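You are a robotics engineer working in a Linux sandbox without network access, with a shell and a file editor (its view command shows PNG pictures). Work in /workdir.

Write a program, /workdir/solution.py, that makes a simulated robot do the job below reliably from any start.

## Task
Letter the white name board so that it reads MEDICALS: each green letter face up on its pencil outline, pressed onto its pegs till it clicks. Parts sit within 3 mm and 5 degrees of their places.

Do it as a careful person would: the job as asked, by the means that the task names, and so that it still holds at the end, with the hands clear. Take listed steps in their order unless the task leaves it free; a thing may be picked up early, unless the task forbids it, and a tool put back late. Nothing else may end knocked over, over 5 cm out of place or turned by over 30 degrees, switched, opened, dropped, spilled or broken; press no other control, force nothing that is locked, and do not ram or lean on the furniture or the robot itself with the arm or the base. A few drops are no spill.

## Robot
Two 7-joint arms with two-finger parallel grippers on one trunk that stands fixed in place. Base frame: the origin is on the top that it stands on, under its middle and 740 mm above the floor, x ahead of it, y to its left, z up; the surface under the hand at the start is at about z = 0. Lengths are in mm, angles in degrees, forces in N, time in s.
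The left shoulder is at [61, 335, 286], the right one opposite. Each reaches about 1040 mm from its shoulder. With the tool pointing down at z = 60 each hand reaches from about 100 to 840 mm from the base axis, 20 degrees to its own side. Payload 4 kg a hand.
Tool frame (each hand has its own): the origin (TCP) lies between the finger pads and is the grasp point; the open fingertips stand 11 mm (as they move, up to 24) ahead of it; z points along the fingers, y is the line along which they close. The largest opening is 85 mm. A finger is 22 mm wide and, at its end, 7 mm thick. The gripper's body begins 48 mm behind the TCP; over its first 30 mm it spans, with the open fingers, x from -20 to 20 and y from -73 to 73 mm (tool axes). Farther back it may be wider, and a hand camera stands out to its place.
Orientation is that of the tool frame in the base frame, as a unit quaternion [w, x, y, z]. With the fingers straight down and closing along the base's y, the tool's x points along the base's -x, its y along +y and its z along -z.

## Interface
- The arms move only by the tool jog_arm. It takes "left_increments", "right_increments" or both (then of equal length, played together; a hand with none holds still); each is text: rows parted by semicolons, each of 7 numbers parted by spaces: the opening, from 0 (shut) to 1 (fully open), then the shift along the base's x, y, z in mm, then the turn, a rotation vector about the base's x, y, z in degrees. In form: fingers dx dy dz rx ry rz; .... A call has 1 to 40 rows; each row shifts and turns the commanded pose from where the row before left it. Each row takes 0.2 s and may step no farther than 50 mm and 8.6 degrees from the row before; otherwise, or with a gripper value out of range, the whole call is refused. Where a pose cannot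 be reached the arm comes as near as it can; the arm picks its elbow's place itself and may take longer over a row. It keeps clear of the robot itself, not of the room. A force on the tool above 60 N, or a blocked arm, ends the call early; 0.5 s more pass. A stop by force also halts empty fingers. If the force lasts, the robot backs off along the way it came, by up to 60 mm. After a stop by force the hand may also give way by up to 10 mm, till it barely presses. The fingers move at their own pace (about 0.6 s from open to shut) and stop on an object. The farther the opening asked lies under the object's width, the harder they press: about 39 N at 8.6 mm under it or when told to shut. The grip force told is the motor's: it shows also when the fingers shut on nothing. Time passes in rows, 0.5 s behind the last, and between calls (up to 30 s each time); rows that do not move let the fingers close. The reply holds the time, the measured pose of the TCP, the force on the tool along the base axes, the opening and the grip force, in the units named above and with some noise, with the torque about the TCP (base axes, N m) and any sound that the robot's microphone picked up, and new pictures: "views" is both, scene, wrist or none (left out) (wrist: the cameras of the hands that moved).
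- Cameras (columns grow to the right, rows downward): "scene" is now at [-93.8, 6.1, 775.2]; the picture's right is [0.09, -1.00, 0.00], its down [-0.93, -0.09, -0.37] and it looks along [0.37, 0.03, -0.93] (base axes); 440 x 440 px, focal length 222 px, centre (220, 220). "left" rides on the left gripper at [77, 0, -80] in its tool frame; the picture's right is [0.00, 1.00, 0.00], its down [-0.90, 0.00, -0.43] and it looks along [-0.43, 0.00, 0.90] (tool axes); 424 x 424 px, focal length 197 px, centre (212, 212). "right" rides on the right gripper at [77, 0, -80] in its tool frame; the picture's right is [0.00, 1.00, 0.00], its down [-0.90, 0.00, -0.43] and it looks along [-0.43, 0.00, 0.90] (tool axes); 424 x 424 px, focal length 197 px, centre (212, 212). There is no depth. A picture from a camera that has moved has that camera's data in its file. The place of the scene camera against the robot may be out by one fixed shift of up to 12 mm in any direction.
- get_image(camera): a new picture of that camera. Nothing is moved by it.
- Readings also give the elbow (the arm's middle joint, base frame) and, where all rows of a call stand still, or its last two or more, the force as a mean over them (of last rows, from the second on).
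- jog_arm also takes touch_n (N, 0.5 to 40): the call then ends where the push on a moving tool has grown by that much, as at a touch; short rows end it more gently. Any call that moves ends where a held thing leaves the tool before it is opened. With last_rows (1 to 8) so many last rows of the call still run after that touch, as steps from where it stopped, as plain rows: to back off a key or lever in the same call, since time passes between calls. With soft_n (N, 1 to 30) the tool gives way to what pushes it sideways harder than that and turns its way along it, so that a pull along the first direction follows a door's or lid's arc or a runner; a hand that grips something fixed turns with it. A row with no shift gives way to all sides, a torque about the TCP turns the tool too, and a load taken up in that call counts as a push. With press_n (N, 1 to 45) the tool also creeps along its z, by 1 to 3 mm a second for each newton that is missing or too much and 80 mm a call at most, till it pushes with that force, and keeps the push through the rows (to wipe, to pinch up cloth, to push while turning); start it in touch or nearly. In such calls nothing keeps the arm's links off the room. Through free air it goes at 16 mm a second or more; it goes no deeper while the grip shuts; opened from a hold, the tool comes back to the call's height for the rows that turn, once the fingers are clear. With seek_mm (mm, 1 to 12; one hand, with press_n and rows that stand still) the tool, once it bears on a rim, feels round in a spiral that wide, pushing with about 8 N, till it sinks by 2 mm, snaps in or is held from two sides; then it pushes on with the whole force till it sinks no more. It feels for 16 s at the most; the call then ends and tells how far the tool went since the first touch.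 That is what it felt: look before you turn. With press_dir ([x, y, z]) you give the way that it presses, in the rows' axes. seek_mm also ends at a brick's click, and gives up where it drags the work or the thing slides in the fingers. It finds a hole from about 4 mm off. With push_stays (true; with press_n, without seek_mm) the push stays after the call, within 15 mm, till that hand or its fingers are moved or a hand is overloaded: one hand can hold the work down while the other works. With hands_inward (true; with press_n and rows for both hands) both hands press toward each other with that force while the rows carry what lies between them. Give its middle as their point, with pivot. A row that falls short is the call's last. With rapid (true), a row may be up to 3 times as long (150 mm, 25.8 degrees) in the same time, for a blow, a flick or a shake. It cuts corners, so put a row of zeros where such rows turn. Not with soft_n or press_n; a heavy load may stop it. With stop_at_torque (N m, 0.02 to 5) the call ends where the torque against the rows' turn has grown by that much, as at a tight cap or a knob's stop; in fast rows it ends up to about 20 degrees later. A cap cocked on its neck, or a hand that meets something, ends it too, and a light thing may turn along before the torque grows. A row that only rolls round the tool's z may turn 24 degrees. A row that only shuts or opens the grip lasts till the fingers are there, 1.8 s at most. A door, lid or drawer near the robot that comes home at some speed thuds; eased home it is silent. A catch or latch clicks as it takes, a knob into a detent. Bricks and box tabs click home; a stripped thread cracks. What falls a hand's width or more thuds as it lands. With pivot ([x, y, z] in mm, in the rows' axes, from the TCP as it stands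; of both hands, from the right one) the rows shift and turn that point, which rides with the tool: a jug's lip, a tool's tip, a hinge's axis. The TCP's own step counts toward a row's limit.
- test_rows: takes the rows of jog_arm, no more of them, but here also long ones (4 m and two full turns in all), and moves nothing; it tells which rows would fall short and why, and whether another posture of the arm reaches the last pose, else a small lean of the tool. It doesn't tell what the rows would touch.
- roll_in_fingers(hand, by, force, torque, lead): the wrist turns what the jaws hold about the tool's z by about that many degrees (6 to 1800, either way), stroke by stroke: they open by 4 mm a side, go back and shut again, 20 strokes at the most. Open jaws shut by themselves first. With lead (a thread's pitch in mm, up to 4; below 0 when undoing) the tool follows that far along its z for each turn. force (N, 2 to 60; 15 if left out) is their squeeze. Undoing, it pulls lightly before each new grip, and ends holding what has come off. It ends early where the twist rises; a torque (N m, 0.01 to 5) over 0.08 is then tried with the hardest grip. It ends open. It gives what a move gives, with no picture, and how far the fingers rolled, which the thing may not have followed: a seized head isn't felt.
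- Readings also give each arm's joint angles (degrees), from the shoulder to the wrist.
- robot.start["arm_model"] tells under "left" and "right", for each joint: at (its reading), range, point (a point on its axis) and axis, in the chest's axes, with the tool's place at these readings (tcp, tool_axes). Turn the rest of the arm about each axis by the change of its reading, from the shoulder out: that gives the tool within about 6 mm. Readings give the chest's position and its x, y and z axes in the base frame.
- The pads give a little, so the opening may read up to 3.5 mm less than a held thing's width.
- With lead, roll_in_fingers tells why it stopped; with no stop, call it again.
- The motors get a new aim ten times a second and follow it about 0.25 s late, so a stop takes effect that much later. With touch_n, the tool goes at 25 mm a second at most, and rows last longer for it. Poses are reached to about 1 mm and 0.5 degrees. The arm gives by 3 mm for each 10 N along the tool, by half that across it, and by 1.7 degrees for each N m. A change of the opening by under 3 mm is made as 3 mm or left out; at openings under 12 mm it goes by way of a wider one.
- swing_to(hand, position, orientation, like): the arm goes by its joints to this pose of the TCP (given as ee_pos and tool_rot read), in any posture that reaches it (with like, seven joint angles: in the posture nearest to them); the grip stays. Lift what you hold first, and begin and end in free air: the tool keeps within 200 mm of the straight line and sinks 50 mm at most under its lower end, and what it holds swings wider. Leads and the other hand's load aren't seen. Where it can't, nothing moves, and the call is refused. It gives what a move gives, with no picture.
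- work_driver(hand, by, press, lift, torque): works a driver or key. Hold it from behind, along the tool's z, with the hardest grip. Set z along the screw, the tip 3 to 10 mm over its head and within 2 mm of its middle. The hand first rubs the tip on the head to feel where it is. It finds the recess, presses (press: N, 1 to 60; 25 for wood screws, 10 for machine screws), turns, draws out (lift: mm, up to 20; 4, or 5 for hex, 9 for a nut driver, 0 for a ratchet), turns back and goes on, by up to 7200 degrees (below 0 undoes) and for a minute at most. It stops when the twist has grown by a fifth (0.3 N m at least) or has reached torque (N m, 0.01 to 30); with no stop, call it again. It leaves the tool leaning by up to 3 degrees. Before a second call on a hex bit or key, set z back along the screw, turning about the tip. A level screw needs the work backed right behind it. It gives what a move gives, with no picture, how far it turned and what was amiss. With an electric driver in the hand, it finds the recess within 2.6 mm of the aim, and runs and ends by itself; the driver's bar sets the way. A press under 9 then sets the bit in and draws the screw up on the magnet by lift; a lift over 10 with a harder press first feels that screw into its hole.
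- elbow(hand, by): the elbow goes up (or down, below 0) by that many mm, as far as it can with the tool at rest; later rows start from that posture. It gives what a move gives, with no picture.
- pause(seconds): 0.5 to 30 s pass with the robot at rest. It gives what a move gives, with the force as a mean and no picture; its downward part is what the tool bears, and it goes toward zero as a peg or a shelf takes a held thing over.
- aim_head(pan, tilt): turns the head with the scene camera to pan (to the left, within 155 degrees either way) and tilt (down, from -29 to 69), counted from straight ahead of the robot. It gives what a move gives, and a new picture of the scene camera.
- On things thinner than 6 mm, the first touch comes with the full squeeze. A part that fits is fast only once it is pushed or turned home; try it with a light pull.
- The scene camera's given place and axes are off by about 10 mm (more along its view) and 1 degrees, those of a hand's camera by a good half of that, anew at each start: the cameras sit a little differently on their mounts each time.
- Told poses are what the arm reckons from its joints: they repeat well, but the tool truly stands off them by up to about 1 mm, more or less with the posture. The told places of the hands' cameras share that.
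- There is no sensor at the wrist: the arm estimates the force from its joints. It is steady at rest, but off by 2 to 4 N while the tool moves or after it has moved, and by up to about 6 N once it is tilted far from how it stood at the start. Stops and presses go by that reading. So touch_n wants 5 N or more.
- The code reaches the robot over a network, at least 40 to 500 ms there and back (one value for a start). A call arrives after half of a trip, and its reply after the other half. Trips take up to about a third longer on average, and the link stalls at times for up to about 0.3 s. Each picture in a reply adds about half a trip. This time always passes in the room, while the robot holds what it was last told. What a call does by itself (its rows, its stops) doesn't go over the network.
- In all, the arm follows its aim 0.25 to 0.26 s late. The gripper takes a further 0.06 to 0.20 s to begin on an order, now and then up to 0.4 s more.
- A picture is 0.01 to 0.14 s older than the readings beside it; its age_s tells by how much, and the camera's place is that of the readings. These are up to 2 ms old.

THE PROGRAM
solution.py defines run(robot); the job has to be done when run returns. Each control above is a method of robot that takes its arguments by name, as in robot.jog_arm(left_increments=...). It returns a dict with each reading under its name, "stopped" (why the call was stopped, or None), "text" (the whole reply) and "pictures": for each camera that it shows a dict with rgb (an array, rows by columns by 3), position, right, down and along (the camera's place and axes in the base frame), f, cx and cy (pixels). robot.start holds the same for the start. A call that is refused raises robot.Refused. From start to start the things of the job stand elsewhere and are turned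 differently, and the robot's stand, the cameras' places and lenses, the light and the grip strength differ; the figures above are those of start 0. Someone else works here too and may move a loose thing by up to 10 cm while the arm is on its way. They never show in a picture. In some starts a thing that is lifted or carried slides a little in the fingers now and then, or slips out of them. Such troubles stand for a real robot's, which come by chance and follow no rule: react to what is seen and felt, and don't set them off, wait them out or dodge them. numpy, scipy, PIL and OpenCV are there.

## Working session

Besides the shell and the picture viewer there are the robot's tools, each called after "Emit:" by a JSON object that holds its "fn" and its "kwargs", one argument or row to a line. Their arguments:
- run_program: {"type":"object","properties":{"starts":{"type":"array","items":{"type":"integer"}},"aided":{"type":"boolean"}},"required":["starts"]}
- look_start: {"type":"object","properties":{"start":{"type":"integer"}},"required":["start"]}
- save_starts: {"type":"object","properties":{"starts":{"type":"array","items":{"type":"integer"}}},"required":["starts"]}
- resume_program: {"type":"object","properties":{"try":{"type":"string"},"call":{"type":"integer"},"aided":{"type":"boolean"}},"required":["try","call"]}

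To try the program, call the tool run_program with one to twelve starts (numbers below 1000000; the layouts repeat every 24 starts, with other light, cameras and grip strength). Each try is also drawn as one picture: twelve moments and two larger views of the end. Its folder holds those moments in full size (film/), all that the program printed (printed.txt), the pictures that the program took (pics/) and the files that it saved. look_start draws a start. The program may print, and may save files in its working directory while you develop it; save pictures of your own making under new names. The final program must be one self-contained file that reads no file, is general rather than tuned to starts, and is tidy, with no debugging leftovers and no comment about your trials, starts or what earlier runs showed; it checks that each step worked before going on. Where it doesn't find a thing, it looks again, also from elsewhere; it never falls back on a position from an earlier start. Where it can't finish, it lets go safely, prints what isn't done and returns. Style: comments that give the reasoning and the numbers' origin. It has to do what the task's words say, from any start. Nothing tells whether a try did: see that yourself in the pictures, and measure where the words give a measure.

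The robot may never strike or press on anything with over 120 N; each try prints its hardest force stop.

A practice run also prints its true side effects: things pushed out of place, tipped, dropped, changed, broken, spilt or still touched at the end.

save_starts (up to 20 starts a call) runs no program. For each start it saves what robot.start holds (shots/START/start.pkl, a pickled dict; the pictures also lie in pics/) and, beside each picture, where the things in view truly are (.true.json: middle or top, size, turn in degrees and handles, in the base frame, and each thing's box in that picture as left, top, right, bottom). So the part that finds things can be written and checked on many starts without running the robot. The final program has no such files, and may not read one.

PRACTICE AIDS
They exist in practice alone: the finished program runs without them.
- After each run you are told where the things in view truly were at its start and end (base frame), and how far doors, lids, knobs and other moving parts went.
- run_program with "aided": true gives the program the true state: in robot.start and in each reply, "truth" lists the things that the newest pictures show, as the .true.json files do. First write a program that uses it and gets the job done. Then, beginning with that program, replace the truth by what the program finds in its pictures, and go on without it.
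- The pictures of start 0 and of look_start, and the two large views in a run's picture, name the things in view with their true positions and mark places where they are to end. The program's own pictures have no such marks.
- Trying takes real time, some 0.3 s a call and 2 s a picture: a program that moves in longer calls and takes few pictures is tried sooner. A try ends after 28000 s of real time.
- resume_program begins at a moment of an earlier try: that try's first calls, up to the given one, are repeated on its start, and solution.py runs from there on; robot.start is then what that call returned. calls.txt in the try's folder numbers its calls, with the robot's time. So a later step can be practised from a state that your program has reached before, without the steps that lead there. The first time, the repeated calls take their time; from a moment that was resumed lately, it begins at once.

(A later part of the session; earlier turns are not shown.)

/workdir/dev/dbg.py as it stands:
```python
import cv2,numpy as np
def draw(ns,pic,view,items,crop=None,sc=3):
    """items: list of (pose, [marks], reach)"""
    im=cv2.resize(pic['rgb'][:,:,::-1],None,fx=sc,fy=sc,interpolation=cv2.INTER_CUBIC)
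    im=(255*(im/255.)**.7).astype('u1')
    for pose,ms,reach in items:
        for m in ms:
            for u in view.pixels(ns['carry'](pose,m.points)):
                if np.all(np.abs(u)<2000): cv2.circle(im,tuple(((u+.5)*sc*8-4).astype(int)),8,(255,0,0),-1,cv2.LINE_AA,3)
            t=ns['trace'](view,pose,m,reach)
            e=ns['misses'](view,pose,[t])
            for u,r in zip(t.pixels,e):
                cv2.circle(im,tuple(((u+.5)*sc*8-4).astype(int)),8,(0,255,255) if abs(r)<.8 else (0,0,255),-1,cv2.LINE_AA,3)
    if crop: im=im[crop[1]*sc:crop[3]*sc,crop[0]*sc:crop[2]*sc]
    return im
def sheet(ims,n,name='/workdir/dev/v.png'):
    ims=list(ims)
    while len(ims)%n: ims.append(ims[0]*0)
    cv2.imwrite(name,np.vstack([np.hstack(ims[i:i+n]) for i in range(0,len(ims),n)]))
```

```bash
cd /workdir && cat dev/src/d_arm.py dev/src/e_grips.py
```

```text
# ---------------------------------------------------------------- the arms

class Trouble(Exception):
    """A step didn't work; the job lets go safely, looks again and plans anew."""


SHOULDER = np.array([60.0, 330.0, 286.0])   # the left one; the right arm is the mirror image
UPPER_ARM, FOREARM, HAND = 420.8, 314.4, 309.5   # from the arm model; HAND is wrist to TCP
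EYE, SIGHT = np.array([77.0, 0, -80]), np.array([-0.43, 0, 0.903])   # hand camera, in tool axes
FULL_OPENING = 85.0
TRAVEL_HEIGHT = 95.0   # of the TCP: the fingertips and a held letter then clear 50 mm high things
# Balls that fill the hand, in tool axes with their radii: knuckles, camera, body and wrist.
BALLS = np.array([(0, 50, -58, 23), (0, -50, -58, 23), (75, 30, -90, 20), (75, -30, -90, 20),
                  (0, 0, -120, 42), (0, 0, -200, 46), (0, 0, -305, 50)], float)
# The two arms' feet and the mast, as upright columns: x, y, radius, height.
COLUMNS = np.array([(60, 330, 52, 350), (60, -330, 52, 350), (0, 0, 40, 800)], float)


def ramp(value, fine, bad):
    """A cost that is 0 up to fine, 1 at bad, and grows on with the square."""
    return np.clip((value - fine) / (bad - fine), 0, None) ** 2


def tip_ahead(opening):
    """How far the fingertips stand ahead of the TCP: 24 mm when shut, 11 mm when fully open."""
    return 24 - 13 * (opening / FULL_OPENING) ** 2.8


class Arm:
    def __init__(self, robot, hand, room):
        self.robot, self.hand, self.room = robot, hand, room
        self.mirror = np.array([1.0, 1.0 if hand == "left" else -1.0, 1.0])
        self.shoulder = SHOULDER * self.mirror
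        self.reply = robot.start
        # Each move ends about 0.4 mm off, anew, so steps are reckoned from the commanded pose.
        self.aimed = self.pose
        self.opening = FULL_OPENING
        self.mount = np.eye(4)
        self.calibrated = self.parked = self.clicked = False

    @property
    def pose(self):
        pose = shift(*self.reply[self.hand + "_ee_pos"])
        pose[:3, :3] = Rotation.from_quat(np.roll(self.reply[self.hand + "_tool_rot"], -1)).as_matrix()
        return pose

    @property
    def width(self):
        return self.reply[self.hand + "_grip_width"]

    @property
    def push(self):
        """The upward force on the tool."""
        return self.reply[self.hand + "_contact_force"][2]

    def forward(self, q):
        """The tool's pose at these joint angles."""
        flip = np.diag([*self.mirror, 1.0])
        return (flip @ shift(*SHOULDER) @ turn("z", -q[0]) @ turn("y", q[1]) @ shift(z=UPPER_ARM)
                @ turn("z", q[2]) @ turn("y", q[3]) @ shift(z=FOREARM) @ turn("z", q[4])
                @ turn("y", q[5]) @ shift(z=HAND) @ turn("z", q[6] + 180) @ flip)

    def joints(self, pose):
        """The joint angles for a pose with the elbow straight up, or None if out of reach.

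        An elbow over the line from shoulder to wrist stays away from the walls and the mast.
        """
        x_axis, _, z_axis, tcp = pose[:3].T * self.mirror
        wrist = tcp - HAND * z_axis - SHOULDER
        span = norm(wrist)
        if not UPPER_ARM - FOREARM < span < UPPER_ARM + FOREARM:
            return None
        at_shoulder = np.arccos((UPPER_ARM ** 2 + span ** 2 - FOREARM ** 2) / (2 * UPPER_ARM * span))
        at_wrist = np.arccos((FOREARM ** 2 + span ** 2 - UPPER_ARM ** 2) / (2 * FOREARM * span))
        q1 = -bearing(wrist)
        q2 = np.degrees(np.arccos(wrist[2] / span) - at_shoulder)
        q4 = np.degrees(at_shoulder + at_wrist)
        forearm = (turn("z", -q1) @ turn("y", q2 + q4))[:3, :3]
        q5, q6 = bearing(z_axis @ forearm), np.degrees(np.arccos(np.clip(z_axis @ forearm[:, 2], -1, 1)))
        if abs(q5) > 100:
            q5, q6 = wrap(q5 + 180), -q6
        q7 = bearing(-x_axis @ forearm @ (turn("z", q5) @ turn("y", q6))[:3, :3])
        return np.array([q1, q2, 0.0, q4, q5, q6, q7])

    def crowding(self, pose):
        """The cost of the hand's nearness to the robot's own parts and to things in the room."""
        centres, radii = carry(pose, BALLS[:, :3]), BALLS[:, 3]
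        bottoms = centres[:, 2] - radii
        apart = norm(centres[:, None, :2] - COLUMNS[:, :2], axis=-1) - radii[:, None] - COLUMNS[:, 2]
        own = np.maximum(apart, bottoms[:, None] - COLUMNS[:, 3]).min()
        if own < 5 or bottoms.min() < 10:
            return np.inf
        tall = np.where(bottoms < 300, self.room.gap("tall", centres), self.room.gap("edge", centres))
        low = np.where(bottoms < 50, self.room.gap("low", centres) - radii, np.inf)
        return (ramp(own, 40, 10) + min(ramp((tall - radii).min(), 30, 0), 12)
                + min(ramp(low.min(), 10, -15), 3))

    def strain(self, pose):
        """How awkward a pose is for this arm: about 0 if easy, some units if tight, or infinite."""
        q = self.joints(pose)
        # The limits are 175 for the turning joints, 145 for the elbow and 117 for the wrist's bend.
        if q is None or abs(q[0]) > 150 or not 14 < q[3] < 142 or abs(q[5]) > 112 or abs(q[6]) > 162:
            return np.inf
        across = -pose[1, 3] * self.mirror[1]
        return (ramp(abs(q[6]), 60, 150) + ramp(q[3], 128, 141) + ramp(q[3], 45, 20)
                + ramp(abs(q[4]), 30, 90) + ramp(across, 0, 200) + self.crowding(pose))

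    def jog(self, rows, **options):
        """Play rows of shifts and turns. Returns why the move was stopped, if it was."""
        text = ";".join(" ".join(f"{value:.3f}" for value in (self.opening / FULL_OPENING, *row))
                        for row in rows)
        self.reply = self.robot.jog_arm(**{self.hand + "_increments": text}, **options)
        self.parked = False
        self.clicked |= any(sound in str(self.reply.get("heard")) for sound in ("snap", "click"))
        step = nudge(np.sum(rows, 0))
        self.aimed = self.aimed.copy()
        self.aimed[:3, :3] = step[:3, :3] @ self.aimed[:3, :3]
        self.aimed[:3, 3] += step[:3, 3]
        if self.reply["stopped"] or "press_n" in options:
            self.aimed = self.pose
        return self.reply["stopped"]

    def go(self, target, pace=25.0, **options):
        """Go straight to a pose, at pace mm a row."""
        step = step_between(self.aimed, target)
        count = int(np.clip(np.ceil(max(norm(step[:3]) / pace, norm(step[3:]) / 6)), 1, 39))
        return self.jog([step / count] * count + [np.zeros(6)], **options)

    def reach(self, target, pace=25.0, **options):
        stopped = self.go(target, pace, **options)
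        missed = step_between(self.pose, target)
        if stopped or norm(missed[:3]) > 4 or norm(missed[3:]) > 3:
            self.aimed = self.pose
            raise Trouble(f"the {self.hand} hand didn't get where it was sent")

    def rise(self, height=TRAVEL_HEIGHT):
        # A move ends early where a held letter slips out, so one may not do.
        for _ in range(3):
            if self.pose[2, 3] < height - 5:
                self.go(shift(z=height - self.pose[2, 3]) @ self.pose, pace=15)
                self.aimed = self.aimed if abs(self.pose[2, 3] - height) < 5 else self.pose

    def fingers(self, opening):
        self.opening = float(np.clip(opening, 0, FULL_OPENING))
        self.jog(np.zeros((4, 6)))

    def press(self):
        """Push down till the click, then take the push off. Returns the force that it came to.

        A step adds about 5 N. Push fits take 30 N at most, and the last millimetre of the way; if
        the tool sinks farther, the letter slides in the fingers.
        """
        floor = self.pose[2, 3] - 2.5
        for _ in range(12):
            if self.clicked or self.push > 40 or self.pose[2, 3] < floor:
                break
            self.jog([(0, 0, -1, 0, 0, 0)] * 2 + [np.zeros(6)] * 2)
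            log("   press", round(self.pose[2, 3] - floor - 2.5, 1), self.reply[self.hand + "_contact_force"], self.clicked)
        hardest = self.push
        self.go(self.pose, pace=5)
        return hardest

    def swing_cost(self, start, end):
        """The worst of a swing, in which all joints turn evenly from one set of angles to another."""
        poses = [self.forward(start + part * (end - start)) for part in np.linspace(0, 1, 9)]
        path = np.array([pose[:3, 3] for pose in poses])
        # The robot takes another way if the tool would sink by 50 mm or bow out by 200 mm.
        floor = max(min(path[0, 2], path[-1, 2]) - 30, TRAVEL_HEIGHT - 10)
        bow = norm(path - np.linspace(path[0], path[-1], 9), axis=1).max()
        return (max(map(self.crowding, poses[1:-1])) + ramp(floor - path[1:-1, 2].min(), 0, 10)
                + ramp(bow, 150, 190))

    def swing(self, joints, target):
        """Go by the joints to a pose in free air. Tells whether the robot took the order."""
        try:
            self.reply = self.robot.swing_to(
                hand=self.hand, position=target[:3, 3].tolist(), like=joints.tolist(),
                orientation=np.roll(Rotation.from_matrix(target[:3, :3]).as_quat(), 1).tolist())
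        except self.robot.Refused:
            return False
        self.parked, self.aimed = False, target
        if self.reply["stopped"]:
            self.aimed = self.pose
            raise Trouble(f"the {self.hand} arm was stopped on its way")
        return True

    def travel(self, target):
        """Swing to a pose, by way of roomier postures if the direct path is tight or refused."""
        goal = self.joints(target)
        if goal is None:
            raise Trouble(f"the {self.hand} arm doesn't reach there")
        self.rise()
        for left in (3, 2, 1, 0):
            here = np.array(self.reply[self.hand + "_joint angles"])
            direct = self.swing_cost(here, goal)
            fine = max(self.crowding(self.pose), self.crowding(target)) + 0.3
            if direct < fine + 2 * (not left) and self.swing(goal, target):
                return
            # Halfway postures, with the shoulder, the elbow and the wrist's bend varied.
            changes = np.array([(a, b, 0, c, 0, -b - c, 0) for a, b, c in itertools.product(
                (0, -20, 20), (0, -6, -12, -24), (0, -20, 20))])
            cost, stop = min(((max(self.swing_cost(here, q), self.swing_cost(q, goal),
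                                   self.crowding(self.forward(q))) + norm(change) / 150, q)
                              for change in changes for q in [(here + goal) / 2 + change]
                              if 10 < q[3] < 142 and abs(q[5]) < 112), key=lambda option: option[0])
            log("via", self.hand, round(direct, 2), round(cost, 2), round(fine, 2), stop - (here + goal) / 2)
            if fine <= direct < cost + 0.2 and self.swing(goal, target):
                return
            self.swing(stop, self.forward(stop))
        raise Trouble(f"the {self.hand} arm found no way")

    def park(self):
        """High up and straight ahead of the shoulder, or as near to that as is over the table."""
        if not self.parked:
            poses = [shift(*self.shoulder[:2]) @ turn("z", around) @ shift(360, 0, 470)
                     @ pointing(0, 0) for around in sorted(range(-60, 61, 5), key=abs)]
            self.travel(max(poses, key=lambda pose: min(self.room.gap("edge", pose[:3, 3]), 130)))
            self.parked = True

    def look(self):
        return View(self.robot.get_image(camera=self.hand)["pictures"][self.hand], self.mount)


# ---------------------------------------------------------------- grips

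# The point of a letter between the pads, the camera's heading there, the width between the pads,
# and the cost of pressing the letter home in this grip (infinite: only fit for moving it about).
Grip = namedtuple("Grip", "x y heading width pressing")

# Across its height a letter is gripped where its top and bottom edges face each other, as near
# as can be to the middle between its two pegs. The fingers then stay out of the row of letters.
GRIP_X = {"M": 18, "E": -2, "D": -7, "I": 0, "C": 2.5, "A": -9, "L": -9, "S": 0}


def grips_of(name):
    grips = [Grip(GRIP_X[name], 0, heading, 54, 2 if name == "M" else 0) for heading in (0, 180)]
    if name == "M":
        # Its notches leave only the stems to grip that way, far from the middle. By its sides it
        # is held squarely, and the 13 mm to the E are enough for a finger.
        grips += [Grip(0, 0, heading, 52, 0) for heading in (90, 270)]
    for heading in range(15, 180, 15):
        u, v, _ = carry(turn("z", -heading), FACES[name].points).T
        for middle in sorted(range(-12, 13, 2), key=abs):
            under, beside = np.abs(u - middle) < 8, np.abs(u - middle) < 18
            low, high = v[beside].min(), v[beside].max()
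            touches = u[under & (v < low + 0.5)], u[under & (v > high - 0.5)]
            # The two pads have to touch nearly opposite each other, or the letter twists out.
            if all(map(len, touches)) and max(map(min, touches)) - min(map(max, touches)) < 7:
                x, y, _ = carry(turn("z", heading), (middle, (low + high) / 2, 0))
                grips += [Grip(x, y, heading + flip, high - low, np.inf) for flip in (0, 180)]
                break
    return grips


GRIPS = {name: grips_of(name) for name in WORD}
# The camera keeps 40 mm off the table down to a tilt of -30, the gripper's body up to 62.
TILTS = (0, 10, 20, -10, -20, -30, 32, 44, 54, 62)
STEEPEST_PRESS = 20
SLACK = 11.0   # by which the fingers are opened wider than a letter
PRESS_OPENING = 35.0


def hold_for(grip, tilt, clearance):
    """The tool's pose in a letter's frame, with its fingertips that far above the letter's back."""
    sin, cos = np.sin(np.radians(tilt)), np.cos(np.radians(tilt))
    # A finger is 22 mm wide; tilted, it meets the letter with a corner that lies ahead of the TCP.
    height = clearance + tip_ahead(grip.width) * cos + 11 * abs(sin)
    return (shift(grip.x, grip.y, height) @ turn("z", grip.heading) @ shift(-9 * sin)
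            @ pointing(0, tilt))


# The lying I is gripped by its ends at a tilt of -30 and set down, a quarter turn later, at 60.
# The TCP lies where a corner of the fingertips stays 2 mm above the table both times.
ROLL_GRIP = Grip(0, 0, 0, 54, np.inf)
ROLL_HOLD = shift(-18.6, 0, 21.7) @ pointing(0, 60)

# Seat is the letter's place on the board, or None if it is to be set down, in the resting pose.
Plan = namedtuple("Plan", "cost arm name grip hold seat resting")


def seats_of(name):
    """A letter's place in the board's frame; the I and the S are the same upside down."""
    return [place_of(name) @ turn("z", flip) for flip in ((0, 180) if name in "IS" else (0,))]
```

```bash
cd /workdir && head -c 29000 dev/src/f_job.py
```

```text
# ---------------------------------------------------------------- the job

class Job:
    def __init__(self, robot):
        self.robot = robot
        self.room = Room()
        self.arms = [Arm(robot, hand, self.room) for hand in ("left", "right")]
        self.working = None      # the arm in use; the other one is parked
        self.holding = None      # the plan by which it holds a letter
        self.setbacks = 0        # troubles since it took that letter
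        self.board = None
        self.lost = True         # the board has to be searched for
        self.writing = []
        self.loose = {}          # poses of the letters that have been read and are still to place
        self.seated = set()      # letters seen on their pegs
        self.pressed = set()     # letters that have been pressed home
        self.inspected = False   # all places have been looked at since the board was last touched
        self.leads = []          # places that may be worth a look
        self.surveys = 0
        self.failures = Counter()

    @property
    def missing(self):
        return [name for name in WORD if name not in self.seated]

    @property
    def undone(self):
        return [name for name in WORD if name not in self.seated & self.pressed]

    @property
    def seated_poses(self):
        return {name: self.board @ place_of(name) for name in self.seated}

    # ------------------------------------------------------------ looking

    def survey(self):
        """Take the arms out of the way; find the board and all green patches from above."""
        if self.surveys == 0:
            for camera, picture in self.robot.start["pictures"].items():
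                self.room.note(View(picture), None, camera != "scene")
        self.surveys += 1
        for arm in self.arms:
            arm.park()
        pan, tilt = self.robot.start["head pan, tilt"]
        # Later surveys turn the head as well, in case something lies outside the first picture.
        from_head = [View(self.robot.aim_head(pan=pan + aside, tilt=tilt)["pictures"]["scene"])
                     for aside in ((0,) if self.surveys == 1 else (-30, 30, 0))][::-1]
        # The parked hands see what their arms hide from the head.
        from_hands = [arm.look() for arm in self.arms]
        for view in from_head:
            guess = guess_board(view, (450, 100), 650) if self.lost else None
            if guess is not None:
                self.board, self.lost = guess, False
        if self.lost:
            raise Trouble("the board isn't in sight")
        points = grid(np.arange(0, 1200, 4.0), np.arange(-900, 1100, 4.0), 10)
        self.leads = []
        for view in from_head + from_hands:
            self.room.note(view, self.board, view in from_hands)
            for point in green_patches(view, points, 4.0, self.board):
                if off_board(self.board, point) > 0 and all(norm(point - lead) > 40 for lead in self.leads):
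                    self.leads.append(point)
        self.leads = [lead for lead in self.leads if self.room.gap("edge", lead) > 0]
        if self.surveys > 1:
            # From afar, a letter that has fallen on the board can't be told from the seated ones.
            self.leads += list(carry(self.board, [(x, 0, 0) for x in (-150, 0, 150)]))
        log("leads", np.round(self.leads)[:, :2].tolist())

    def aim(self, arms, point, distance, aside=0):
        """Have one of these arms look at a point from a distance; returns the picture.

        The camera is turned by about aside from where it is with the wrist in mid range.
        """
        options = []
        # Straight down, glare whitens the letters: hence no tilts near the camera's own 25.
        for arm, turned, tilt, farther in itertools.product(
                arms, range(-150, 151, 30), (0, -15, 12, 50, 65), (0, 90)):
            pose = pointing(bearing(point - arm.shoulder) + turned, tilt)
            pose[:3, 3] = point - pose[:3, :3] @ (EYE + (distance + farther) * SIGHT)
            cost = (arm.strain(pose) + abs(turned - aside) / 60 + abs(tilt) / 50 + farther / 30
                    + self.change_cost(arm))
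            if np.isfinite(cost) and arm.crowding(pose) < 1:
                options.append((cost, arm, pose))
        if not options:
            raise Trouble("no hand camera gets there")
        _, arm, pose = min(options, key=lambda option: option[0])
        if len(arms) > 1:
            self.engage(arm)
        arm.travel(pose)
        if arm.width < FULL_OPENING - 5:
            arm.fingers(FULL_OPENING)
        return arm.look()

    def change_cost(self, arm):
        return 0 if arm is self.working else 0.6 if arm.calibrated else 1.0

    def engage(self, arm):
        """Make this arm the working one, with its camera calibrated."""
        for other in self.arms:
            if other is not arm:
                other.park()
        self.working = arm
        if arm.calibrated:
            return
        views, poses = [], []
        # Headings well apart show the camera's offset, places well apart its turn.
        for x, distance, aside in ((0, 320, 0), (-110, 220, 70), (110, 220, -70)):
            views.append(self.aim([arm], carry(self.board, (x, 0, 0)), distance, aside))
            poses.append(self.see_board(views[-1]))
            if poses[-1] is None:
                self.lose_board()
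        mount, board, worst = calibrate(views, poses, self.board_marks())
        log("calibrated", arm.hand, step_between(np.eye(4), mount), step_between(np.eye(4), board), worst)
        if worst > 0.8:
            raise Trouble("the views of the board disagree")
        arm.mount, arm.calibrated, self.board = mount, True, board
        if not self.writing:
            self.writing = [learn_writing(views, [fit_board(view, board, self.board_marks(), False)
                                                  for view in views])]
        for view in views:
            self.note(view)

    def lose_board(self):
        """Have the board found anew, first from the head and then from each hand."""
        self.lost = True
        for arm in self.arms:
            arm.calibrated = False
        raise Trouble("the hand camera doesn't find the board")

    def board_marks(self):
        return [BAND] + self.writing + [PENCIL[name] for name in self.missing]

    def see_board(self, view):
        """The board's pose in this picture, or None. It lies loose, so it is followed all along."""
        pose = fit_board(view, self.board, self.board_marks(), False)
        if pose is None:
            pose = fit_board(view, self.board, self.board_marks(), True)
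        if pose is None:
            guess = guess_board(view, self.board[:2, 3], 130)
            pose = None if guess is None else fit_board(view, guess, self.board_marks(), True)
        log("board" if pose is not None and norm(step_between(self.board, pose)[:3]) < 5 else "BOARD", None if pose is None else step_between(self.board, pose))
        if pose is not None:
            self.board = level(pose, BOARD_TOP)
        return pose

    def note(self, view):
        """Take in what a hand camera's picture shows; returns the loose letters read in it."""
        self.room.note(view, self.board, True)
        letters = read_letters(view, self.board, self.seated_poses, self.loose)
        log("read", {name: (pose[:3, 3].round(1).tolist(), round(lean(pose))) for name, pose in letters.items()})
        for name, pose in letters.items():
            self.leads = [lead for lead in self.leads if norm(lead[:2] - pose[:2, 3]) > 40]
            # A letter that has clicked isn't pulled at for a few mm, which a picture may be off by.
            if name in self.pressed and face_apart(pose, self.board @ place_of(name)) < 6:
                self.seated.add(name)
                self.loose.pop(name, None)
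            else:
                self.pressed.discard(name)
                self.loose[name] = pose
        return letters

    def check_seats(self, view, names):
        """Note which of these letters the picture shows on their pegs."""
        board = self.see_board(view)
        for name in names:
            self.seated.discard(name)
            if board is not None and lies_at(view, name, board @ place_of(name)):
                self.seated.add(name)
                self.loose.pop(name, None)

    def verify(self, view, names):
        """Check on letters that ought to be seated; one that isn't seen there is searched for."""
        self.check_seats(view, names)
        self.leads += [carry(self.board @ place_of(name), (0, 0, 0))
                       for name in names if name not in self.seated]

    def look_around(self, arms, point, aside=0):
        view = self.aim(arms, point, 250, aside)
        if off_board(self.board, point) < 50:
            self.check_seats(view, self.missing)
        self.note(view)

    def search(self):
        """Look at the likeliest place for a letter that hasn't been read yet."""
        if not self.leads:
            return self.survey()
        self.leads.sort(key=lambda lead: off_board(self.board, lead))
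        # Each survey's looks come from another side than those of the one before.
        self.look_around(self.arms, self.leads.pop(0), (-120, 0, 60, -60, 120)[self.surveys % 5])

    # ------------------------------------------------------------ planning

    def obstacles(self, name):
        """Points on the edges of the board and of all other known letters."""
        poses = {other: pose for other, pose in self.loose.items() if other != name}
        poses.update(self.seated_poses)
        return np.concatenate([carry(self.board, RIM)]
                              + [carry(pose, FACES[other].points) for other, pose in poses.items()])

    def pick_cost(self, arm, grip, tool, obstacles):
        """The cost of closing the fingers at this tool pose."""
        x, y, z = carry(inv(tool), obstacles).T
        # An open finger, 22 mm wide and 7 mm thick, with 3 mm to spare all round.
        beside = np.abs(np.abs(y) - (grip.width + SLACK + 7) / 2) < 6.5
        blocked = (beside & (np.abs(x) < 14) & (z < tip_ahead(grip.width) + 1)).any()
        return arm.strain(tool) + 20 * blocked

    def direct_plans(self, name, pose):
        """The ways to take a letter from a pose straight to its place."""
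        obstacles = self.obstacles(name)
        for arm, grip, tilt, seat in itertools.product(self.arms, GRIPS[name], TILTS, seats_of(name)):
            if np.isfinite(grip.pressing) and abs(tilt) <= STEEPEST_PRESS:
                hold = hold_for(grip, tilt, self.clearance(pose))
                cost = (grip.pressing + abs(tilt) / 10 + arm.strain(self.board @ seat @ hold)
                        + self.failures[name, arm.hand, grip])
                if np.isfinite(cost):
                    cost += self.pick_cost(arm, grip, pose @ hold, obstacles) + self.change_cost(arm)
                    yield Plan(cost, arm, name, grip, hold, seat, np.eye(4))

    def clearance(self, pose):
        """How far the fingertips stay above a letter's back: on the board they clear the pegs."""
        return 3.0 if pose[2, 3] < 8 else np.clip(BOARD_TOP + PEG_HIGH + 1.5 - pose[2, 3], 3, 8.5)

    def relay_plans(self, name, pose):
        """The ways to pick a letter up in order to set it down elsewhere on the table."""
        obstacles = self.obstacles(name)
        if lean(pose) > 60:
            holds = [(ROLL_GRIP, ROLL_HOLD, np.eye(4), 0)]
            # If the fingers or the camera have no room for the roll, the lying I is moved first.
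            holds += [(grip, inv(LYING) @ hold_for(grip, tilt, 3.0), LYING, 6 + abs(tilt) / 20)
                      for grip in GRIPS[name][:2] for tilt in TILTS]
        else:
            holds = [(grip, hold_for(grip, tilt, self.clearance(pose)), np.eye(4),
                      4 + abs(tilt) / 20 + 0.5 * np.isinf(grip.pressing))
                     for grip in GRIPS[name] for tilt in TILTS]
        for arm, (grip, hold, resting, cost) in itertools.product(self.arms, holds):
            cost += (self.pick_cost(arm, grip, pose @ hold, obstacles) + self.change_cost(arm)
                     + self.failures[name, arm.hand, grip])
            yield Plan(cost, arm, name, grip, hold, None, resting)

    def best_plan(self, name):
        pose = self.loose[name]
        # The I's lean doesn't show in its outline; it is known only while it lies on the table.
        direct = lean(pose) < 60 and (name != "I" or pose[2, 3] < 4)
        plans = list(self.direct_plans(name, pose)) if direct else []
        if not any(plan.cost < 4 for plan in plans):
            plans += self.relay_plans(name, pose)
        return min(plans, key=lambda plan: plan.cost)

    def best_spot(self, plan, shunned):
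        """A free place on the table for the held letter, from which its next move is easy."""
        arm, resting = plan.arm, plan.resting
        taken = np.concatenate([self.obstacles(plan.name), np.reshape(self.leads + shunned, (-1, 3))])
        spots = grid(np.arange(150, 800, 25.0), np.arange(-600, 800, 25.0), 0).reshape(-1, 3)
        free = np.minimum(self.room.gap("low", spots),
                          norm(spots[:, None, :2] - taken[::3, :2], axis=-1).min(1))
        out = norm((spots - arm.shoulder)[:, :2], axis=1)
        # A letter with the open fingers round it takes up 45 mm to each side.
        costs = (ramp(free, 85, 60) + 9 * (free < 50) + 50 * (off_board(self.board, spots) < 40)
                 + ramp(np.abs(out - 520), 80, 200) + norm(spots - arm.pose[:3, 3], axis=1) / 500)
        if lean(resting) > 60:
            onward = [(other, ROLL_HOLD, 0.6 * (other is not arm)) for other in self.arms]
        else:
            onward = [(other, hold, grip.pressing + abs(tilt) / 10 + 0.6 * (other is not arm)
                       + other.strain(self.board @ seat @ hold))
                      for other, grip, tilt, seat in itertools.product(
                          self.arms, GRIPS[plan.name][:4], (0, 10, 20, -10, -20), seats_of(plan.name))
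                      for hold in [hold_for(grip, tilt, 3.0)]]
            onward = sorted(onward, key=lambda option: option[2])[:4]
        options = []
        for k, heading in itertools.product(np.argsort(costs)[:80:2], range(0, 360, 20)):
            pose = shift(*spots[k]) @ turn("z", heading) @ resting
            cost = costs[k] + arm.strain(pose @ plan.hold)
            if np.isfinite(cost):
                then = min(other.strain(pose @ hold) + extra for other, hold, extra in onward)
                options.append((cost + min(then, 20), pose))
        if not options:
            raise Trouble("there is no spot to set a letter down")
        return min(options, key=lambda option: option[0])[1]

    # ------------------------------------------------------------ handling

    def fetch(self, plan):
        """Pick a letter up. Tells whether it did; if the letter lies elsewhere, it is to plan anew."""
        arm, name = plan.arm, plan.name
        planned = self.loose[name]
        arm.travel(shift(z=72) @ planned @ plan.hold)
        arm.fingers(plan.grip.width + SLACK)
        view = arm.look()
        pose = self.note(view).get(name)
        if pose is None and lean(planned) < 60:
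            pose = fit_lying(view, name, planned)
        # Every attempt makes this grip dearer, so that a second one is apt to go another way.
        self.failures[name, arm.hand, plan.grip] += 0.4
        if name in self.seated:
            return False
        if pose is None:
            del self.loose[name]
            self.leads.append(planned[:3, 3])
            self.look_around([arm], planned[:3, 3])
            return False
        if name in "IS" and pose[:3, 1] @ planned[:3, 1] < 0 and lean(pose) < 60:
            pose = pose @ turn("z", 180)
        self.loose[name] = pose
        moved = step_between(planned, pose)
        log("hover", name, moved)
        tool = pose @ plan.hold
        if (norm(moved[:3]) > 12 or norm(moved[3:]) > 12
                or self.pick_cost(arm, plan.grip, tool, self.obstacles(name)) > plan.cost + 3):
            return False
        if norm(moved[:3]) > 3 or norm(moved[3:]) > 3:
            arm.reach(shift(z=60) @ tool)
        del self.loose[name]
        self.leads.append(pose[:3, 3])
        self.failures[name, arm.hand, plan.grip] += 2
        arm.reach(tool, pace=5, touch_n=8)
        arm.fingers(0)
        self.holding, self.setbacks = plan, 0
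        log("grip", name, arm.width, plan.grip.width)
        if abs(arm.width - plan.grip.width + 0.5) > (3 if plan.seat is not None else 8):
            arm.fingers(arm.width + SLACK if arm.width > 10 else plan.grip.width + SLACK)
            self.holding = None
            raise Trouble(f"the fingers didn't close on the {name}")
        arm.rise()
        self.check_grip()
        self.leads.pop()
        self.failures[name, arm.hand, plan.grip] -= 2
        return True

    def check_grip(self):
        plan = self.holding
        if plan.arm.width < 0.5 * plan.grip.width:
            raise Trouble(f"the {plan.name} slipped out of the fingers")

    def measure_hold(self, view):
        """Find the held letter in a picture, as it may have slid. Tells whether it was found."""
        plan = self.holding
        hold = find_hold(view, plan.name, plan.arm.pose, plan.hold, self.seated_poses)
        if hold is not None:
            self.holding = plan._replace(hold=hold)
        return hold is not None

    def let_go(self, slack):
        arm = self.holding.arm
        arm.fingers(arm.width + slack)
        self.holding = None
        arm.rise()

    def set_down(self):
        """Put the held letter on a free spot of the table."""
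        arm, name, shunned = self.holding.arm, self.holding.name, []
        for _ in range(4):
            spot = self.best_spot(self.holding, shunned)
            log("spot", spot[:3, 3], bearing(spot[:, 1]) - 90)
            arm.travel(shift(z=72) @ spot @ self.holding.hold)
            self.check_grip()
            tool = spot @ self.holding.hold
            if lean(spot) < 60 and self.measure_hold(arm.look()):
                # A letter that has turned too far to be laid flat is left to tip over by itself.
                if np.isfinite(arm.strain(spot @ self.holding.hold)):
                    tool = spot @ self.holding.hold
                else:
                    self.holding = self.holding._replace(hold=inv(spot) @ tool)
            arm.go(shift(z=50) @ tool)
            if not arm.go(shift(z=8) @ tool, pace=5, touch_n=8):
                arm.go(shift(z=-3) @ tool, pace=1, touch_n=5)
            self.check_grip()
            log("down", step_between(tool, arm.pose))
            if arm.pose[2, 3] < tool[2, 3] + 7:
                self.let_go(SLACK)
                self.loose[name] = spot
                return
            shunned += [spot[:3, 3]] * 3
        raise Trouble(f"no spot took the {name}")

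    def line_up(self):
        """Bring the held letter just over its pegs; returns the tool's pose with the letter home.

        Letter and board are measured in the same picture, so the arm's own errors drop out.
        """
        arm, name = self.holding.arm, self.holding.name
        for _ in range(6):
            self.check_grip()
            view = arm.look()
            board = self.see_board(view)
            if board is None and arm.pose[2, 3] < 200:
                arm.rise(250)
                continue
            if board is None:
                self.lose_board()
            if not self.measure_hold(view):
                raise Trouble(f"the {name} can't be made out in the fingers")
            home = board @ self.holding.seat @ self.holding.hold
            ready = shift(z=PEG_HIGH + 3) @ home
            miss = step_between(arm.pose, ready)
            log("miss", name, miss)
            if not np.isfinite(arm.strain(home)):
                raise Trouble(f"the {name} can't be brought to its place in this grip")
            if norm(miss[:2]) > 15 or norm(miss[3:]) > 15:
                arm.travel(shift(z=54) @ home)
                continue
            if norm(miss[:2]) > 4 or norm(miss[3:]) > 4:
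                arm.reach(shift(z=PEG_HIGH + THICK + 5) @ home)
            arm.reach(ready, pace=5, touch_n=8)
            if norm(miss[:3]) < 2.5 and norm(miss[3:]) < 2:
                return home
        raise Trouble(f"the {name} doesn't come to rest over its pegs")

    def seat(self):
        """Lower the held letter onto its pegs, press it home and let go."""
        arm, name, seat = self.holding.arm, self.holding.name, self.holding.seat
        arm.travel(shift(z=54) @ self.board @ seat @ self.holding.hold)
        arm.clicked = self.inspected = False
        for _ in range(3):
            home = self.line_up()
            arm.go(shift(z=-2) @ home, pace=1, touch_n=6)
            log("touch", name, step_between(home, arm.pose), arm.push)
            # On its pegs it sinks to 1 mm above home by itself; on their tips it stays 7 mm up.
            if arm.pose[2, 3] > home[2, 3] + 3:
                arm.jog(np.zeros((2, 6)), press_n=10, press_dir=[0, 0, -1], seek_mm=4)
                log("seek", name, step_between(home, arm.pose), arm.push, arm.reply["text"].split("\n")[0])
            self.check_grip()
            if arm.pose[2, 3] < home[2, 3] + 3:
                break
            arm.go(shift(z=6) @ arm.pose)
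        else:
            raise Trouble(f"the {name} doesn't go onto its pegs")
        arm.press()
        if arm.clicked:
            self.pressed.add(name)
        # 3 mm to each side keep a finger clear of the next letter.
        self.let_go(6)
        self.verify(arm.look(), name)

    def press_on_face(self, name):
        """Press a letter that is on its pegs with the fingertips: a weak grip slips before the click."""
        # At this opening the fingertips land on the middles of its outer strokes.
        options = [(arm.strain(tool) + grip.pressing + abs(tilt) / 5 + self.change_cost(arm), arm, tool)
                   for arm, grip, tilt in itertools.product(self.arms, GRIPS[name], TILTS[:5])
                   for tool in [self.board @ place_of(name)
                                @ hold_for(grip._replace(width=PRESS_OPENING), tilt, THICK)]]
        cost, arm, tool = min(options, key=lambda option: option[0])
        if not np.isfinite(cost):
            raise Trouble(f"no hand gets to the {name}")
        hold = inv(self.board) @ tool
        self.engage(arm)
        arm.travel(shift(z=45) @ tool)
        arm.fingers(PRESS_OPENING)
        tool = self.see_board(arm.look())
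        if tool is None:
            self.lose_board()
        tool = tool @ hold
        arm.clicked = self.inspected = False
        arm.reach(shift(z=8) @ tool, pace=5, touch_n=8)
        arm.go(shift(z=-3) @ tool, pace=1, touch_n=6)
        log("face touch", name, step_between(tool, arm.pose), arm.push)
        hardest = arm.press()
        arm.rise()
        arm.fingers(FULL_OPENING)
        # A letter that takes more than any push fit needs, and is silent, was home already.
        if arm.clicked or hardest > 35:
            self.pressed.add(name)
        self.verify(arm.look(), name)

    def recover(self):
        """After a trouble with a letter in the hand: set it down, or look where it has fallen."""
        plan = self.holding
        arm = plan.arm
        arm.fingers(0)
        if arm.width > 0.5 * plan.grip.width:
            self.setbacks += 1
            if self.setbacks < 3:
                return self.set_down()
            # No spot will do, so the letter is laid on whatever is below it.
            arm.go(shift(z=-arm.pose[2, 3]) @ arm.pose, pace=5, touch_n=6)
            self.let_go(SLACK)
        self.holding = None
        below = at_height(arm.pose[:2, 3], 10)
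        self.leads.append(below)
        self.look_around([arm], below)

    def inspect(self):
        """Look once more at all letters, half of the word at a time."""
        for half in (WORD[:4], WORD[4:]):
            middle = np.mean([carry(self.board @ place_of(name), (0, 0, THICK)) for name in half], 0)
            self.verify(self.aim(self.arms, middle, 230), half)
        self.inspected = True

    def step(self):
        """Do the next thing that needs doing."""
        if self.holding:
            return self.recover()
        if self.lost:
            return self.survey()
        for name in sorted(self.seated - self.pressed):
            return self.press_on_face(name)
        if not self.missing:
            return self.inspect()
        plans = [plan for plan in map(self.best_plan, self.loose) if np.isfinite(plan.cost)]
        plan = min(plans, key=lambda plan: plan.cost, default=None)
        unread = len(self.missing) > len(self.loose)
        if plan is None or (unread and self.leads and plan.cost > 4):
            return self.search()
        if not plan.arm.calibrated:
            return self.engage(plan.arm)
        log("PLAN", plan.name, plan.arm.hand, round(plan.cost, 2), plan.grip, plan.seat is not None, "tilt", round(90 - lean(plan.hold @ turn("y", 90))))
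        self.engage(plan.arm)
        if self.fetch(plan):
            return self.set_down() if plan.seat is None else self.seat()

    def finish(self):
        """Leave nothing in the fingers, and take the hands away."""
        for action in [self.recover] * 3 + [arm.park for arm in self.arms]:
            try:
                if self.holding or action != self.recover:
                    action()
            except (Trouble, self.robot.Refused) as trouble:
                print("At the end:", trouble)


def run(robot):
    job = Job(robot)
    # Without troubles the job takes about 20 steps and one survey.
    for _ in range(150):
        if (job.inspected and not job.undone) or job.surveys > 8:
            break
        try:
            job.step()
        except (Trouble, robot.Refused) as trouble:
            print("Trouble:", trouble)
    job.finish()
    print(f"Not done: {' '.join(job.undone)}" if job.undone else f"The board reads {WORD}.")
```

```bash
cd /workdir && tail -c +29001 dev/src/f_job.py; cat dev/debug.py dev/x5.py dev/build.sh dev/pr.sh
```

```text
# ================= development only =================
import pickle, traceback
np.set_printoptions(precision=2, suppress=True, linewidth=200)
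class Rec:
    def __init__(s, robot):
        s._r = robot; s.start = robot.start; s.Refused = robot.Refused; s.calls = [('start', {}, robot.start)]; s.t = 0; s.truth = {}
    def __getattr__(s, name):
        def call(**kw):
            try:
                r = getattr(s._r, name)(**kw)
            except s._r.Refused as e:
                print('   REFUSED', name, e, kw.get('position')); s.calls.append((name, kw, str(e))); raise
            s.calls.append((name, kw, r)); s.t = r.get('t', s.t)
            odd = {k: v for k, v in r.items() if not k.startswith(("left", "right", 'chest', 'head', 'pictures', 'text', 'taken', 'truth', 'stopped in', 'stopped (', 'stops so')) and k != 't' and v}
            if 'changed by as much' in (odd.get('stopped') or ''): odd['stopped'] = 'touch'
            if odd and odd != {'stopped': 'touch'}: print('   #%d' % (len(s.calls) - 1), name, odd)
            if name == 'swing_to':
                q = np.array(r[kw['hand'] + '_joint angles'])
                if np.abs(q - kw['like']).max() > 10: print('   POSTURE', q, np.array(kw['like']))
            for t in r.get('truth') or []: s.truth[t['name']] = t
            return r
        return call
REC = None
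LOG = None
def print(*a):
    import builtins
    builtins.print(*a, file=LOG, flush=True)
    if str(a[0]).startswith(('Trouble', 'Not done', 'The board', 'At the end', 'Traceback')): builtins.print(*a)
def log(*a):
    if REC is not None: print('[%d t%.0f]' % (len(REC.calls) - 1, REC.t), *[np.array(x) if isinstance(x, tuple) and x and isinstance(x[0], (float, np.floating)) and not hasattr(x, '_fields') else x for x in a])
def recorded(main):
    def run(robot):
        global REC, LOG
        LOG = open('log.txt', 'w')
        REC = Rec(robot)
        try:
            main(REC)
        except Exception:
            print(traceback.format_exc())
        finally:
            pickle.dump(REC.calls, open('calls.pkl', 'wb'))
    return run
run = recorded(run)
#!/bin/bash
cd /workdir; cat dev/src/*.py dev/debug.py dev/x5.py > solution.py; python3 -m pyflakes solution.py 2>/dev/null | head; python3 -c "import solution"
#!/bin/bash
F=runs/$1/log.txt; [ -f $F ] || F=runs/$1/printed.txt
grep -v "^   #[0-9]* [a-z_]* {'hardest press[^,]*, trunk[^,]*}$" $F | grep -v "   press\|\] board\|read {}" | sed "s/; the commanded pose.*//" | cut -c1-${2:-190}
```

```bash
cd /workdir && cat dev/load.py dev/replay.py dev/pics.py; dev/pr.sh 012_start25 | sed -n '/\[20[0-9] /,$p' | head -60; ls runs shots | head -80
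```

```text
import glob,pickle,time,sys,json
sys.path.insert(0,'/workdir/dev')
_src=''.join(open(f).read() for f in sorted(glob.glob('/workdir/dev/src/*.py')))
open('/workdir/dev/all.py','w').write(_src)
exec(compile(_src,'/workdir/dev/all.py','exec'))
from dbg import *
np.set_printoptions(precision=2,suppress=True,linewidth=170)
def shot(s):
    p=pickle.load(open(f'/workdir/shots/{s}/start.pkl','rb')); T={}
    for c in ('scene','left','right'):
        d=json.load(open(f'/workdir/shots/{s}/pics/000_{c}.true.json'))
        for t in (d['things'] if isinstance(d,dict) else d): T[t['name']]=t
    return p,T
import re,os
def log(*a): pass
def runlog(run):
    f=f'/workdir/runs/{run}/log.txt'
    return open(f if os.path.exists(f) else f'/workdir/runs/{run}/printed.txt').read()
def mounts(run):
    return {h:nudge(np.array(v.split(),float)) for h,v in re.findall(r'calibrated (\w+) \[([^\]]*)\]',runlog(run))}
def calls(run): return pickle.load(open(f'/workdir/runs/{run}/calls.pkl','rb'))
def handviews(run):
    M=mounts(run); T={}
    for i,(n,kw,r) in enumerate(calls(run)):
        if not isinstance(r,dict): continue
        now={t['name']:t for t in r.get('truth') or []}; T={**T,**now}
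        if n=='get_image' and kw['camera'] in M:
            p=r['pictures'][kw['camera']]
            yield i,p,View(p,M[kw['camera']]),T,now
"""replay(run, upto) -> (namespace, job): runs the run's own solution.py on its recorded replies till call upto."""
import pickle,sys,builtins,numpy as np
class Stop(BaseException): pass
class Refused(Exception): pass
def replay(run,upto,src=None):
    C=pickle.load(open(f'/workdir/runs/{run}/calls.pkl','rb'))
    class R:
        start=C[0][2]; i=0
        def __getattr__(s,name):
            def call(**kw):
                R.i+=1
                if R.i>=upto: raise Stop()
                n,k,r=C[R.i]
                assert n==name,(R.i,n,name)
                if isinstance(r,str): raise Refused(r)
                return r
            return call
    R.Refused=Refused
    text=open(src or f'/workdir/runs/{run}/solution.py').read().split('# ================= development only')[0]
    ns={'log':lambda *a:None,'print':lambda *a:None}
    exec(compile(text,'sol','exec'),ns)
    jobs=[]; J=ns['Job']; init=J.__init__
    def i2(s,r): init(s,r); jobs.append(s)
    J.__init__=i2
    try: ns['run'](R())
    except Stop: pass
    return ns,jobs[0],C
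import sys,pickle,cv2,numpy as np
sys.path.insert(0,'/workdir/dev')
from dbg import sheet
C=pickle.load(open('runs/'+sys.argv[1]+'/calls.pkl','rb'))
ims=[]
for a in sys.argv[2:]:
    i=int(a)
    for cam,pic in C[i][2]['pictures'].items():
        im=cv2.resize(pic['rgb'][:,:,::-1],(700,700),interpolation=cv2.INTER_CUBIC); im=(255*(im/255.)**.75).astype('u1')
        cv2.putText(im,f'{i} {cam}',(5,20),0,.7,(0,255,255),2); ims.append(im)
sheet(ims,min(len(ims),3 if len(ims)!=4 else 2))
[202 t455] lies I 1.0 [-0.01  0.09  0.01  0.    0.   -0.32]
[202 t455] PLAN C right 1.18 Grip(x=2.5, y=0, heading=0, width=54, pressing=0) True tilt 0
[206 t466] read {'C': ([520.4, -190.7, 0.0], 0)}
[206 t466] hover C [ 1.58 -0.27  0.    0.    0.   -0.55]
[208 t473] grip C 53.5 54
[211 t478] hand C 0.86 0.93 0.72 [-2.22 -0.51 -1.09 -0.37 -7.33 -0.98]
[211 t478] miss C [  0.89   5.61 -43.32  -7.29   0.93   0.69]
[214 t482] hand C 0.90 0.93 0.84 [-2.02  0.18 -0.24  0.23 -3.49 -0.44]
[214 t482] miss C [-0.07  3.44  0.28 -3.48  0.14  0.51]
[216 t483] BOARD None
[218 t488] hand C 0.95 0.95 1.00 [ 0.74  0.08 -0.05  0.13 -0.89 -0.11]
[218 t488] miss C [   0.65   -1.02 -198.75   -0.84   -0.01    0.39]
[220 t498] BOARD None
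[222 t503] hand C 0.93 0.95 1.00 [-1.24  0.03 -0.23  0.01 -3.97 -0.35]
[222 t503] miss C [   1.03    0.93 -198.83   -3.88    0.61    0.38]
Trouble: the C doesn't come to rest over its pegs
[224 t514] spot [425.  25.   0.] -19.999999999999986
[227 t520] hand C 1.00 0.97 0.96 [ 0.33  0.05  0.07  0.43 -0.41  0.34]
[230 t528] down [ 0.24 -0.54 -0.52  0.26 -0.1  -0.09]
[232 t532] PLAN C right 0.99 Grip(x=2.5, y=0, heading=0, width=54, pressing=0) True tilt 0
[235 t536] read {'C': ([426.1, 24.6, 0.0], 0)}
[235 t536] hover C [ 1.14 -0.35  0.    0.    0.   -0.28]
[237 t542] grip C 53.5 54
[240 t550] hand C 0.86 0.89 0.71 [-0.36 -0.67  0.88 -0.44 -0.13 -0.43]
[240 t550] miss C [ -0.84   1.01 -44.47  -0.27   0.41   0.67]
[242 t553] hand C 0.94 0.95 0.87 [-0.66  0.27 -0.44 -0.14  0.01  0.07]
[242 t553] miss C [ 0.37  1.15  0.7  -0.13  0.07  0.11]
[244 t558] touch C [ 0.03  0.25  1.4   0.12 -0.23 -0.11] 4.8
   #248 jog_arm {'heard': 'snap'}
[252 t570] lies C 0.98 [ 0.06 -0.09 -0.11 -0.01 -0.   -0.17]
[255 t575] lies M 0.9 [ 0.33 -0.15  0.01  0.02 -0.01 -0.09]
[255 t575] lies E 0.99 [-0.48 -0.81 -1.84  0.02 -0.02 -0.2 ]
[255 t575] lies D 0.96 [ 0.09  0.08 -0.26  0.   -0.   -0.1 ]
[255 t575] lies I 1.0 [-0.08  0.01 -0.07 -0.   -0.01 -0.15]
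[259 t586] lies C 0.97 [ 0.03  0.09  0.08  0.    0.01 -0.06]
[259 t586] lies A 0.99 [ 0.05  0.11  0.   -0.   -0.   -0.23]
[259 t586] lies L 0.98 [ 0.02  0.09  0.01 -0.    0.   -0.72]
[259 t586] lies S 0.94 [ 0.09  0.18  0.09  0.01  0.   -0.  ]
[261 t588] lies E 0.99 [ 0.14 -0.05 -0.02 -0.01  0.01 -0.05]
The board reads MEDICALS.
runs:
002_start1
004_start0
005_start11
005_start2
006_start0
007_start0
008_start0
008_start11
009_start0
010_start0
011_start25
011_start32
011_start33
012_start25
012_start26
012_start27
012_start28
012_start32
012_start33

shots:
0
1
10
11
12
13
14
15
16
17
18
19
2
20
21
22
23
3
4
5
6
7
8
9
```

```bash
cd /workdir && python3 dev/pics.py 012_start25 212 216 220 224; cat dev/t19.py; cat start0/pics/000_scene.true.json 2>/dev/null | head -50
```

```text
exec(open('dev/load.py').read())
from replay import replay
def mapimg(job):
    r=job.room; im=np.zeros(r.seen.shape+(3,),'u1')
    im[r.maps['edge']>0]=(60,60,60); im[r.maps['low']>0]=(200,120,60); im[(r.maps['tall']<0)]+=np.array((0,0,120),'u1')
    im=cv2.resize(im,None,fx=4,fy=4,interpolation=cv2.INTER_NEAREST)
    px=lambda p:(int((p[0]+205)*.4),int((p[1]+1005)*.4))
    for x in range(0,1200,200): cv2.line(im,px((x,-1000)),px((x,1200)),(90,90,90),1)
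    for y in range(-800,1200,200): cv2.line(im,px((-200,y)),px((1300,y)),(90,90,90),1)
    for c in COLUMNS: cv2.circle(im,px(c),int(c[2]*.4),(255,255,255),1)
    for p in job.loose.values(): cv2.circle(im,px(p[:2,3]),10,(0,255,0),1)
    return np.ascontiguousarray(im.transpose(1,0,2)[::-1,::-1])
if __name__=='__main__':
    ns,job,C=replay('012_start27',99)
    arm=job.arms[1]
    for i in (99,100,110):
        r=C[i][2]; q=np.array(r['right_joint angles']); P=arm.forward(q)
        print(q,r['right_ee_pos'],r['right_elbow'],'wrist',carry(P,(0,0,-HAND)),C[i][1]['position'],np.array(C[i][1]['like']))
    P=arm.forward(np.array(C[99][1]['like'])); c=carry(P,BALLS[:,:3]); print(c,job.room.gap('edge',c),job.room.gap('tall',c))
    a=mapimg(job)
    ns,job,C=replay('012_start28',183)
    sheet([a,mapimg(job)],2)
    for p in sorted(job.relay_plans('L',job.loose['L']),key=lambda p:p.cost)[:12]:
        t=job.loose['L']@p.hold
        print(round(p.cost,1),p.arm.hand,p.grip.heading,round(90-lean(p.hold@turn('y',90))),p.arm.joints(t),round(p.arm.crowding(t),1))
    for p in sorted([p for p in job.relay_plans('L',job.loose['L']) if p.arm.hand=='left'],key=lambda p:p.cost)[:6]:
        t=job.loose['L']@p.hold
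        print(round(p.cost,1),p.arm.hand,p.grip.heading,round(90-lean(p.hold@turn('y',90))),p.arm.joints(t),round(p.arm.crowding(t),1))
```

View /workdir/dev/v.png

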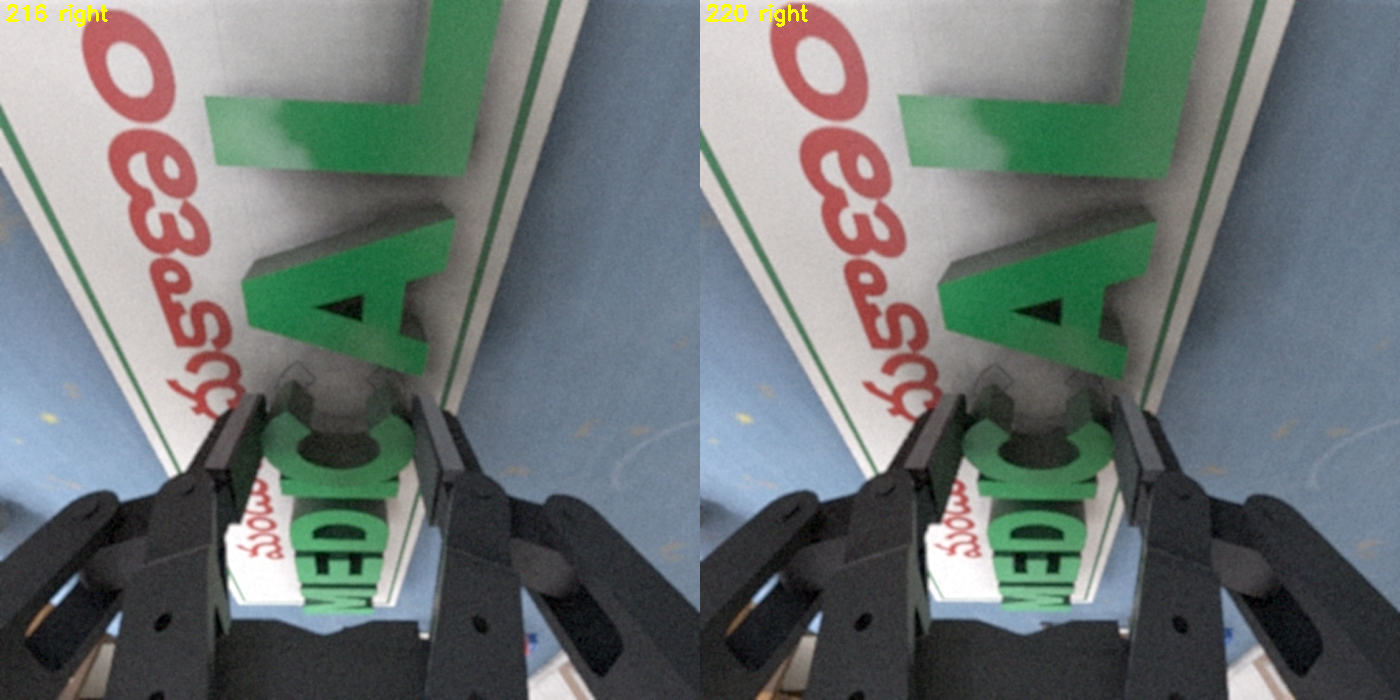

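```bash
cd /workdir && python3 dev/pics.py 012_start25 214 216 220 242 2>&1 | tail -3; cat dev/dbg.py
```

```text
import cv2,numpy as np
def draw(ns,pic,view,items,crop=None,sc=3):
    """items: list of (pose, [marks], reach)"""
    im=cv2.resize(pic['rgb'][:,:,::-1],None,fx=sc,fy=sc,interpolation=cv2.INTER_CUBIC)
    im=(255*(im/255.)**.7).astype('u1')
    for pose,ms,reach in items:
        for m in ms:
            for u in view.pixels(ns['carry'](pose,m.points)):
                if np.all(np.abs(u)<2000): cv2.circle(im,tuple(((u+.5)*sc*8-4).astype(int)),8,(255,0,0),-1,cv2.LINE_AA,3)
            t=ns['trace'](view,pose,m,reach)
            e=ns['misses'](view,pose,[t])
            for u,r in zip(t.pixels,e):
                cv2.circle(im,tuple(((u+.5)*sc*8-4).astype(int)),8,(0,255,255) if abs(r)<.8 else (0,0,255),-1,cv2.LINE_AA,3)
    if crop: im=im[crop[1]*sc:crop[3]*sc,crop[0]*sc:crop[2]*sc]
    return im
def sheet(ims,n,name='/workdir/dev/v.png'):
    ims=list(ims)
    while len(ims)%n: ims.append(ims[0]*0)
    cv2.imwrite(name,np.vstack([np.hstack(ims[i:i+n]) for i in range(0,len(ims),n)]))
```

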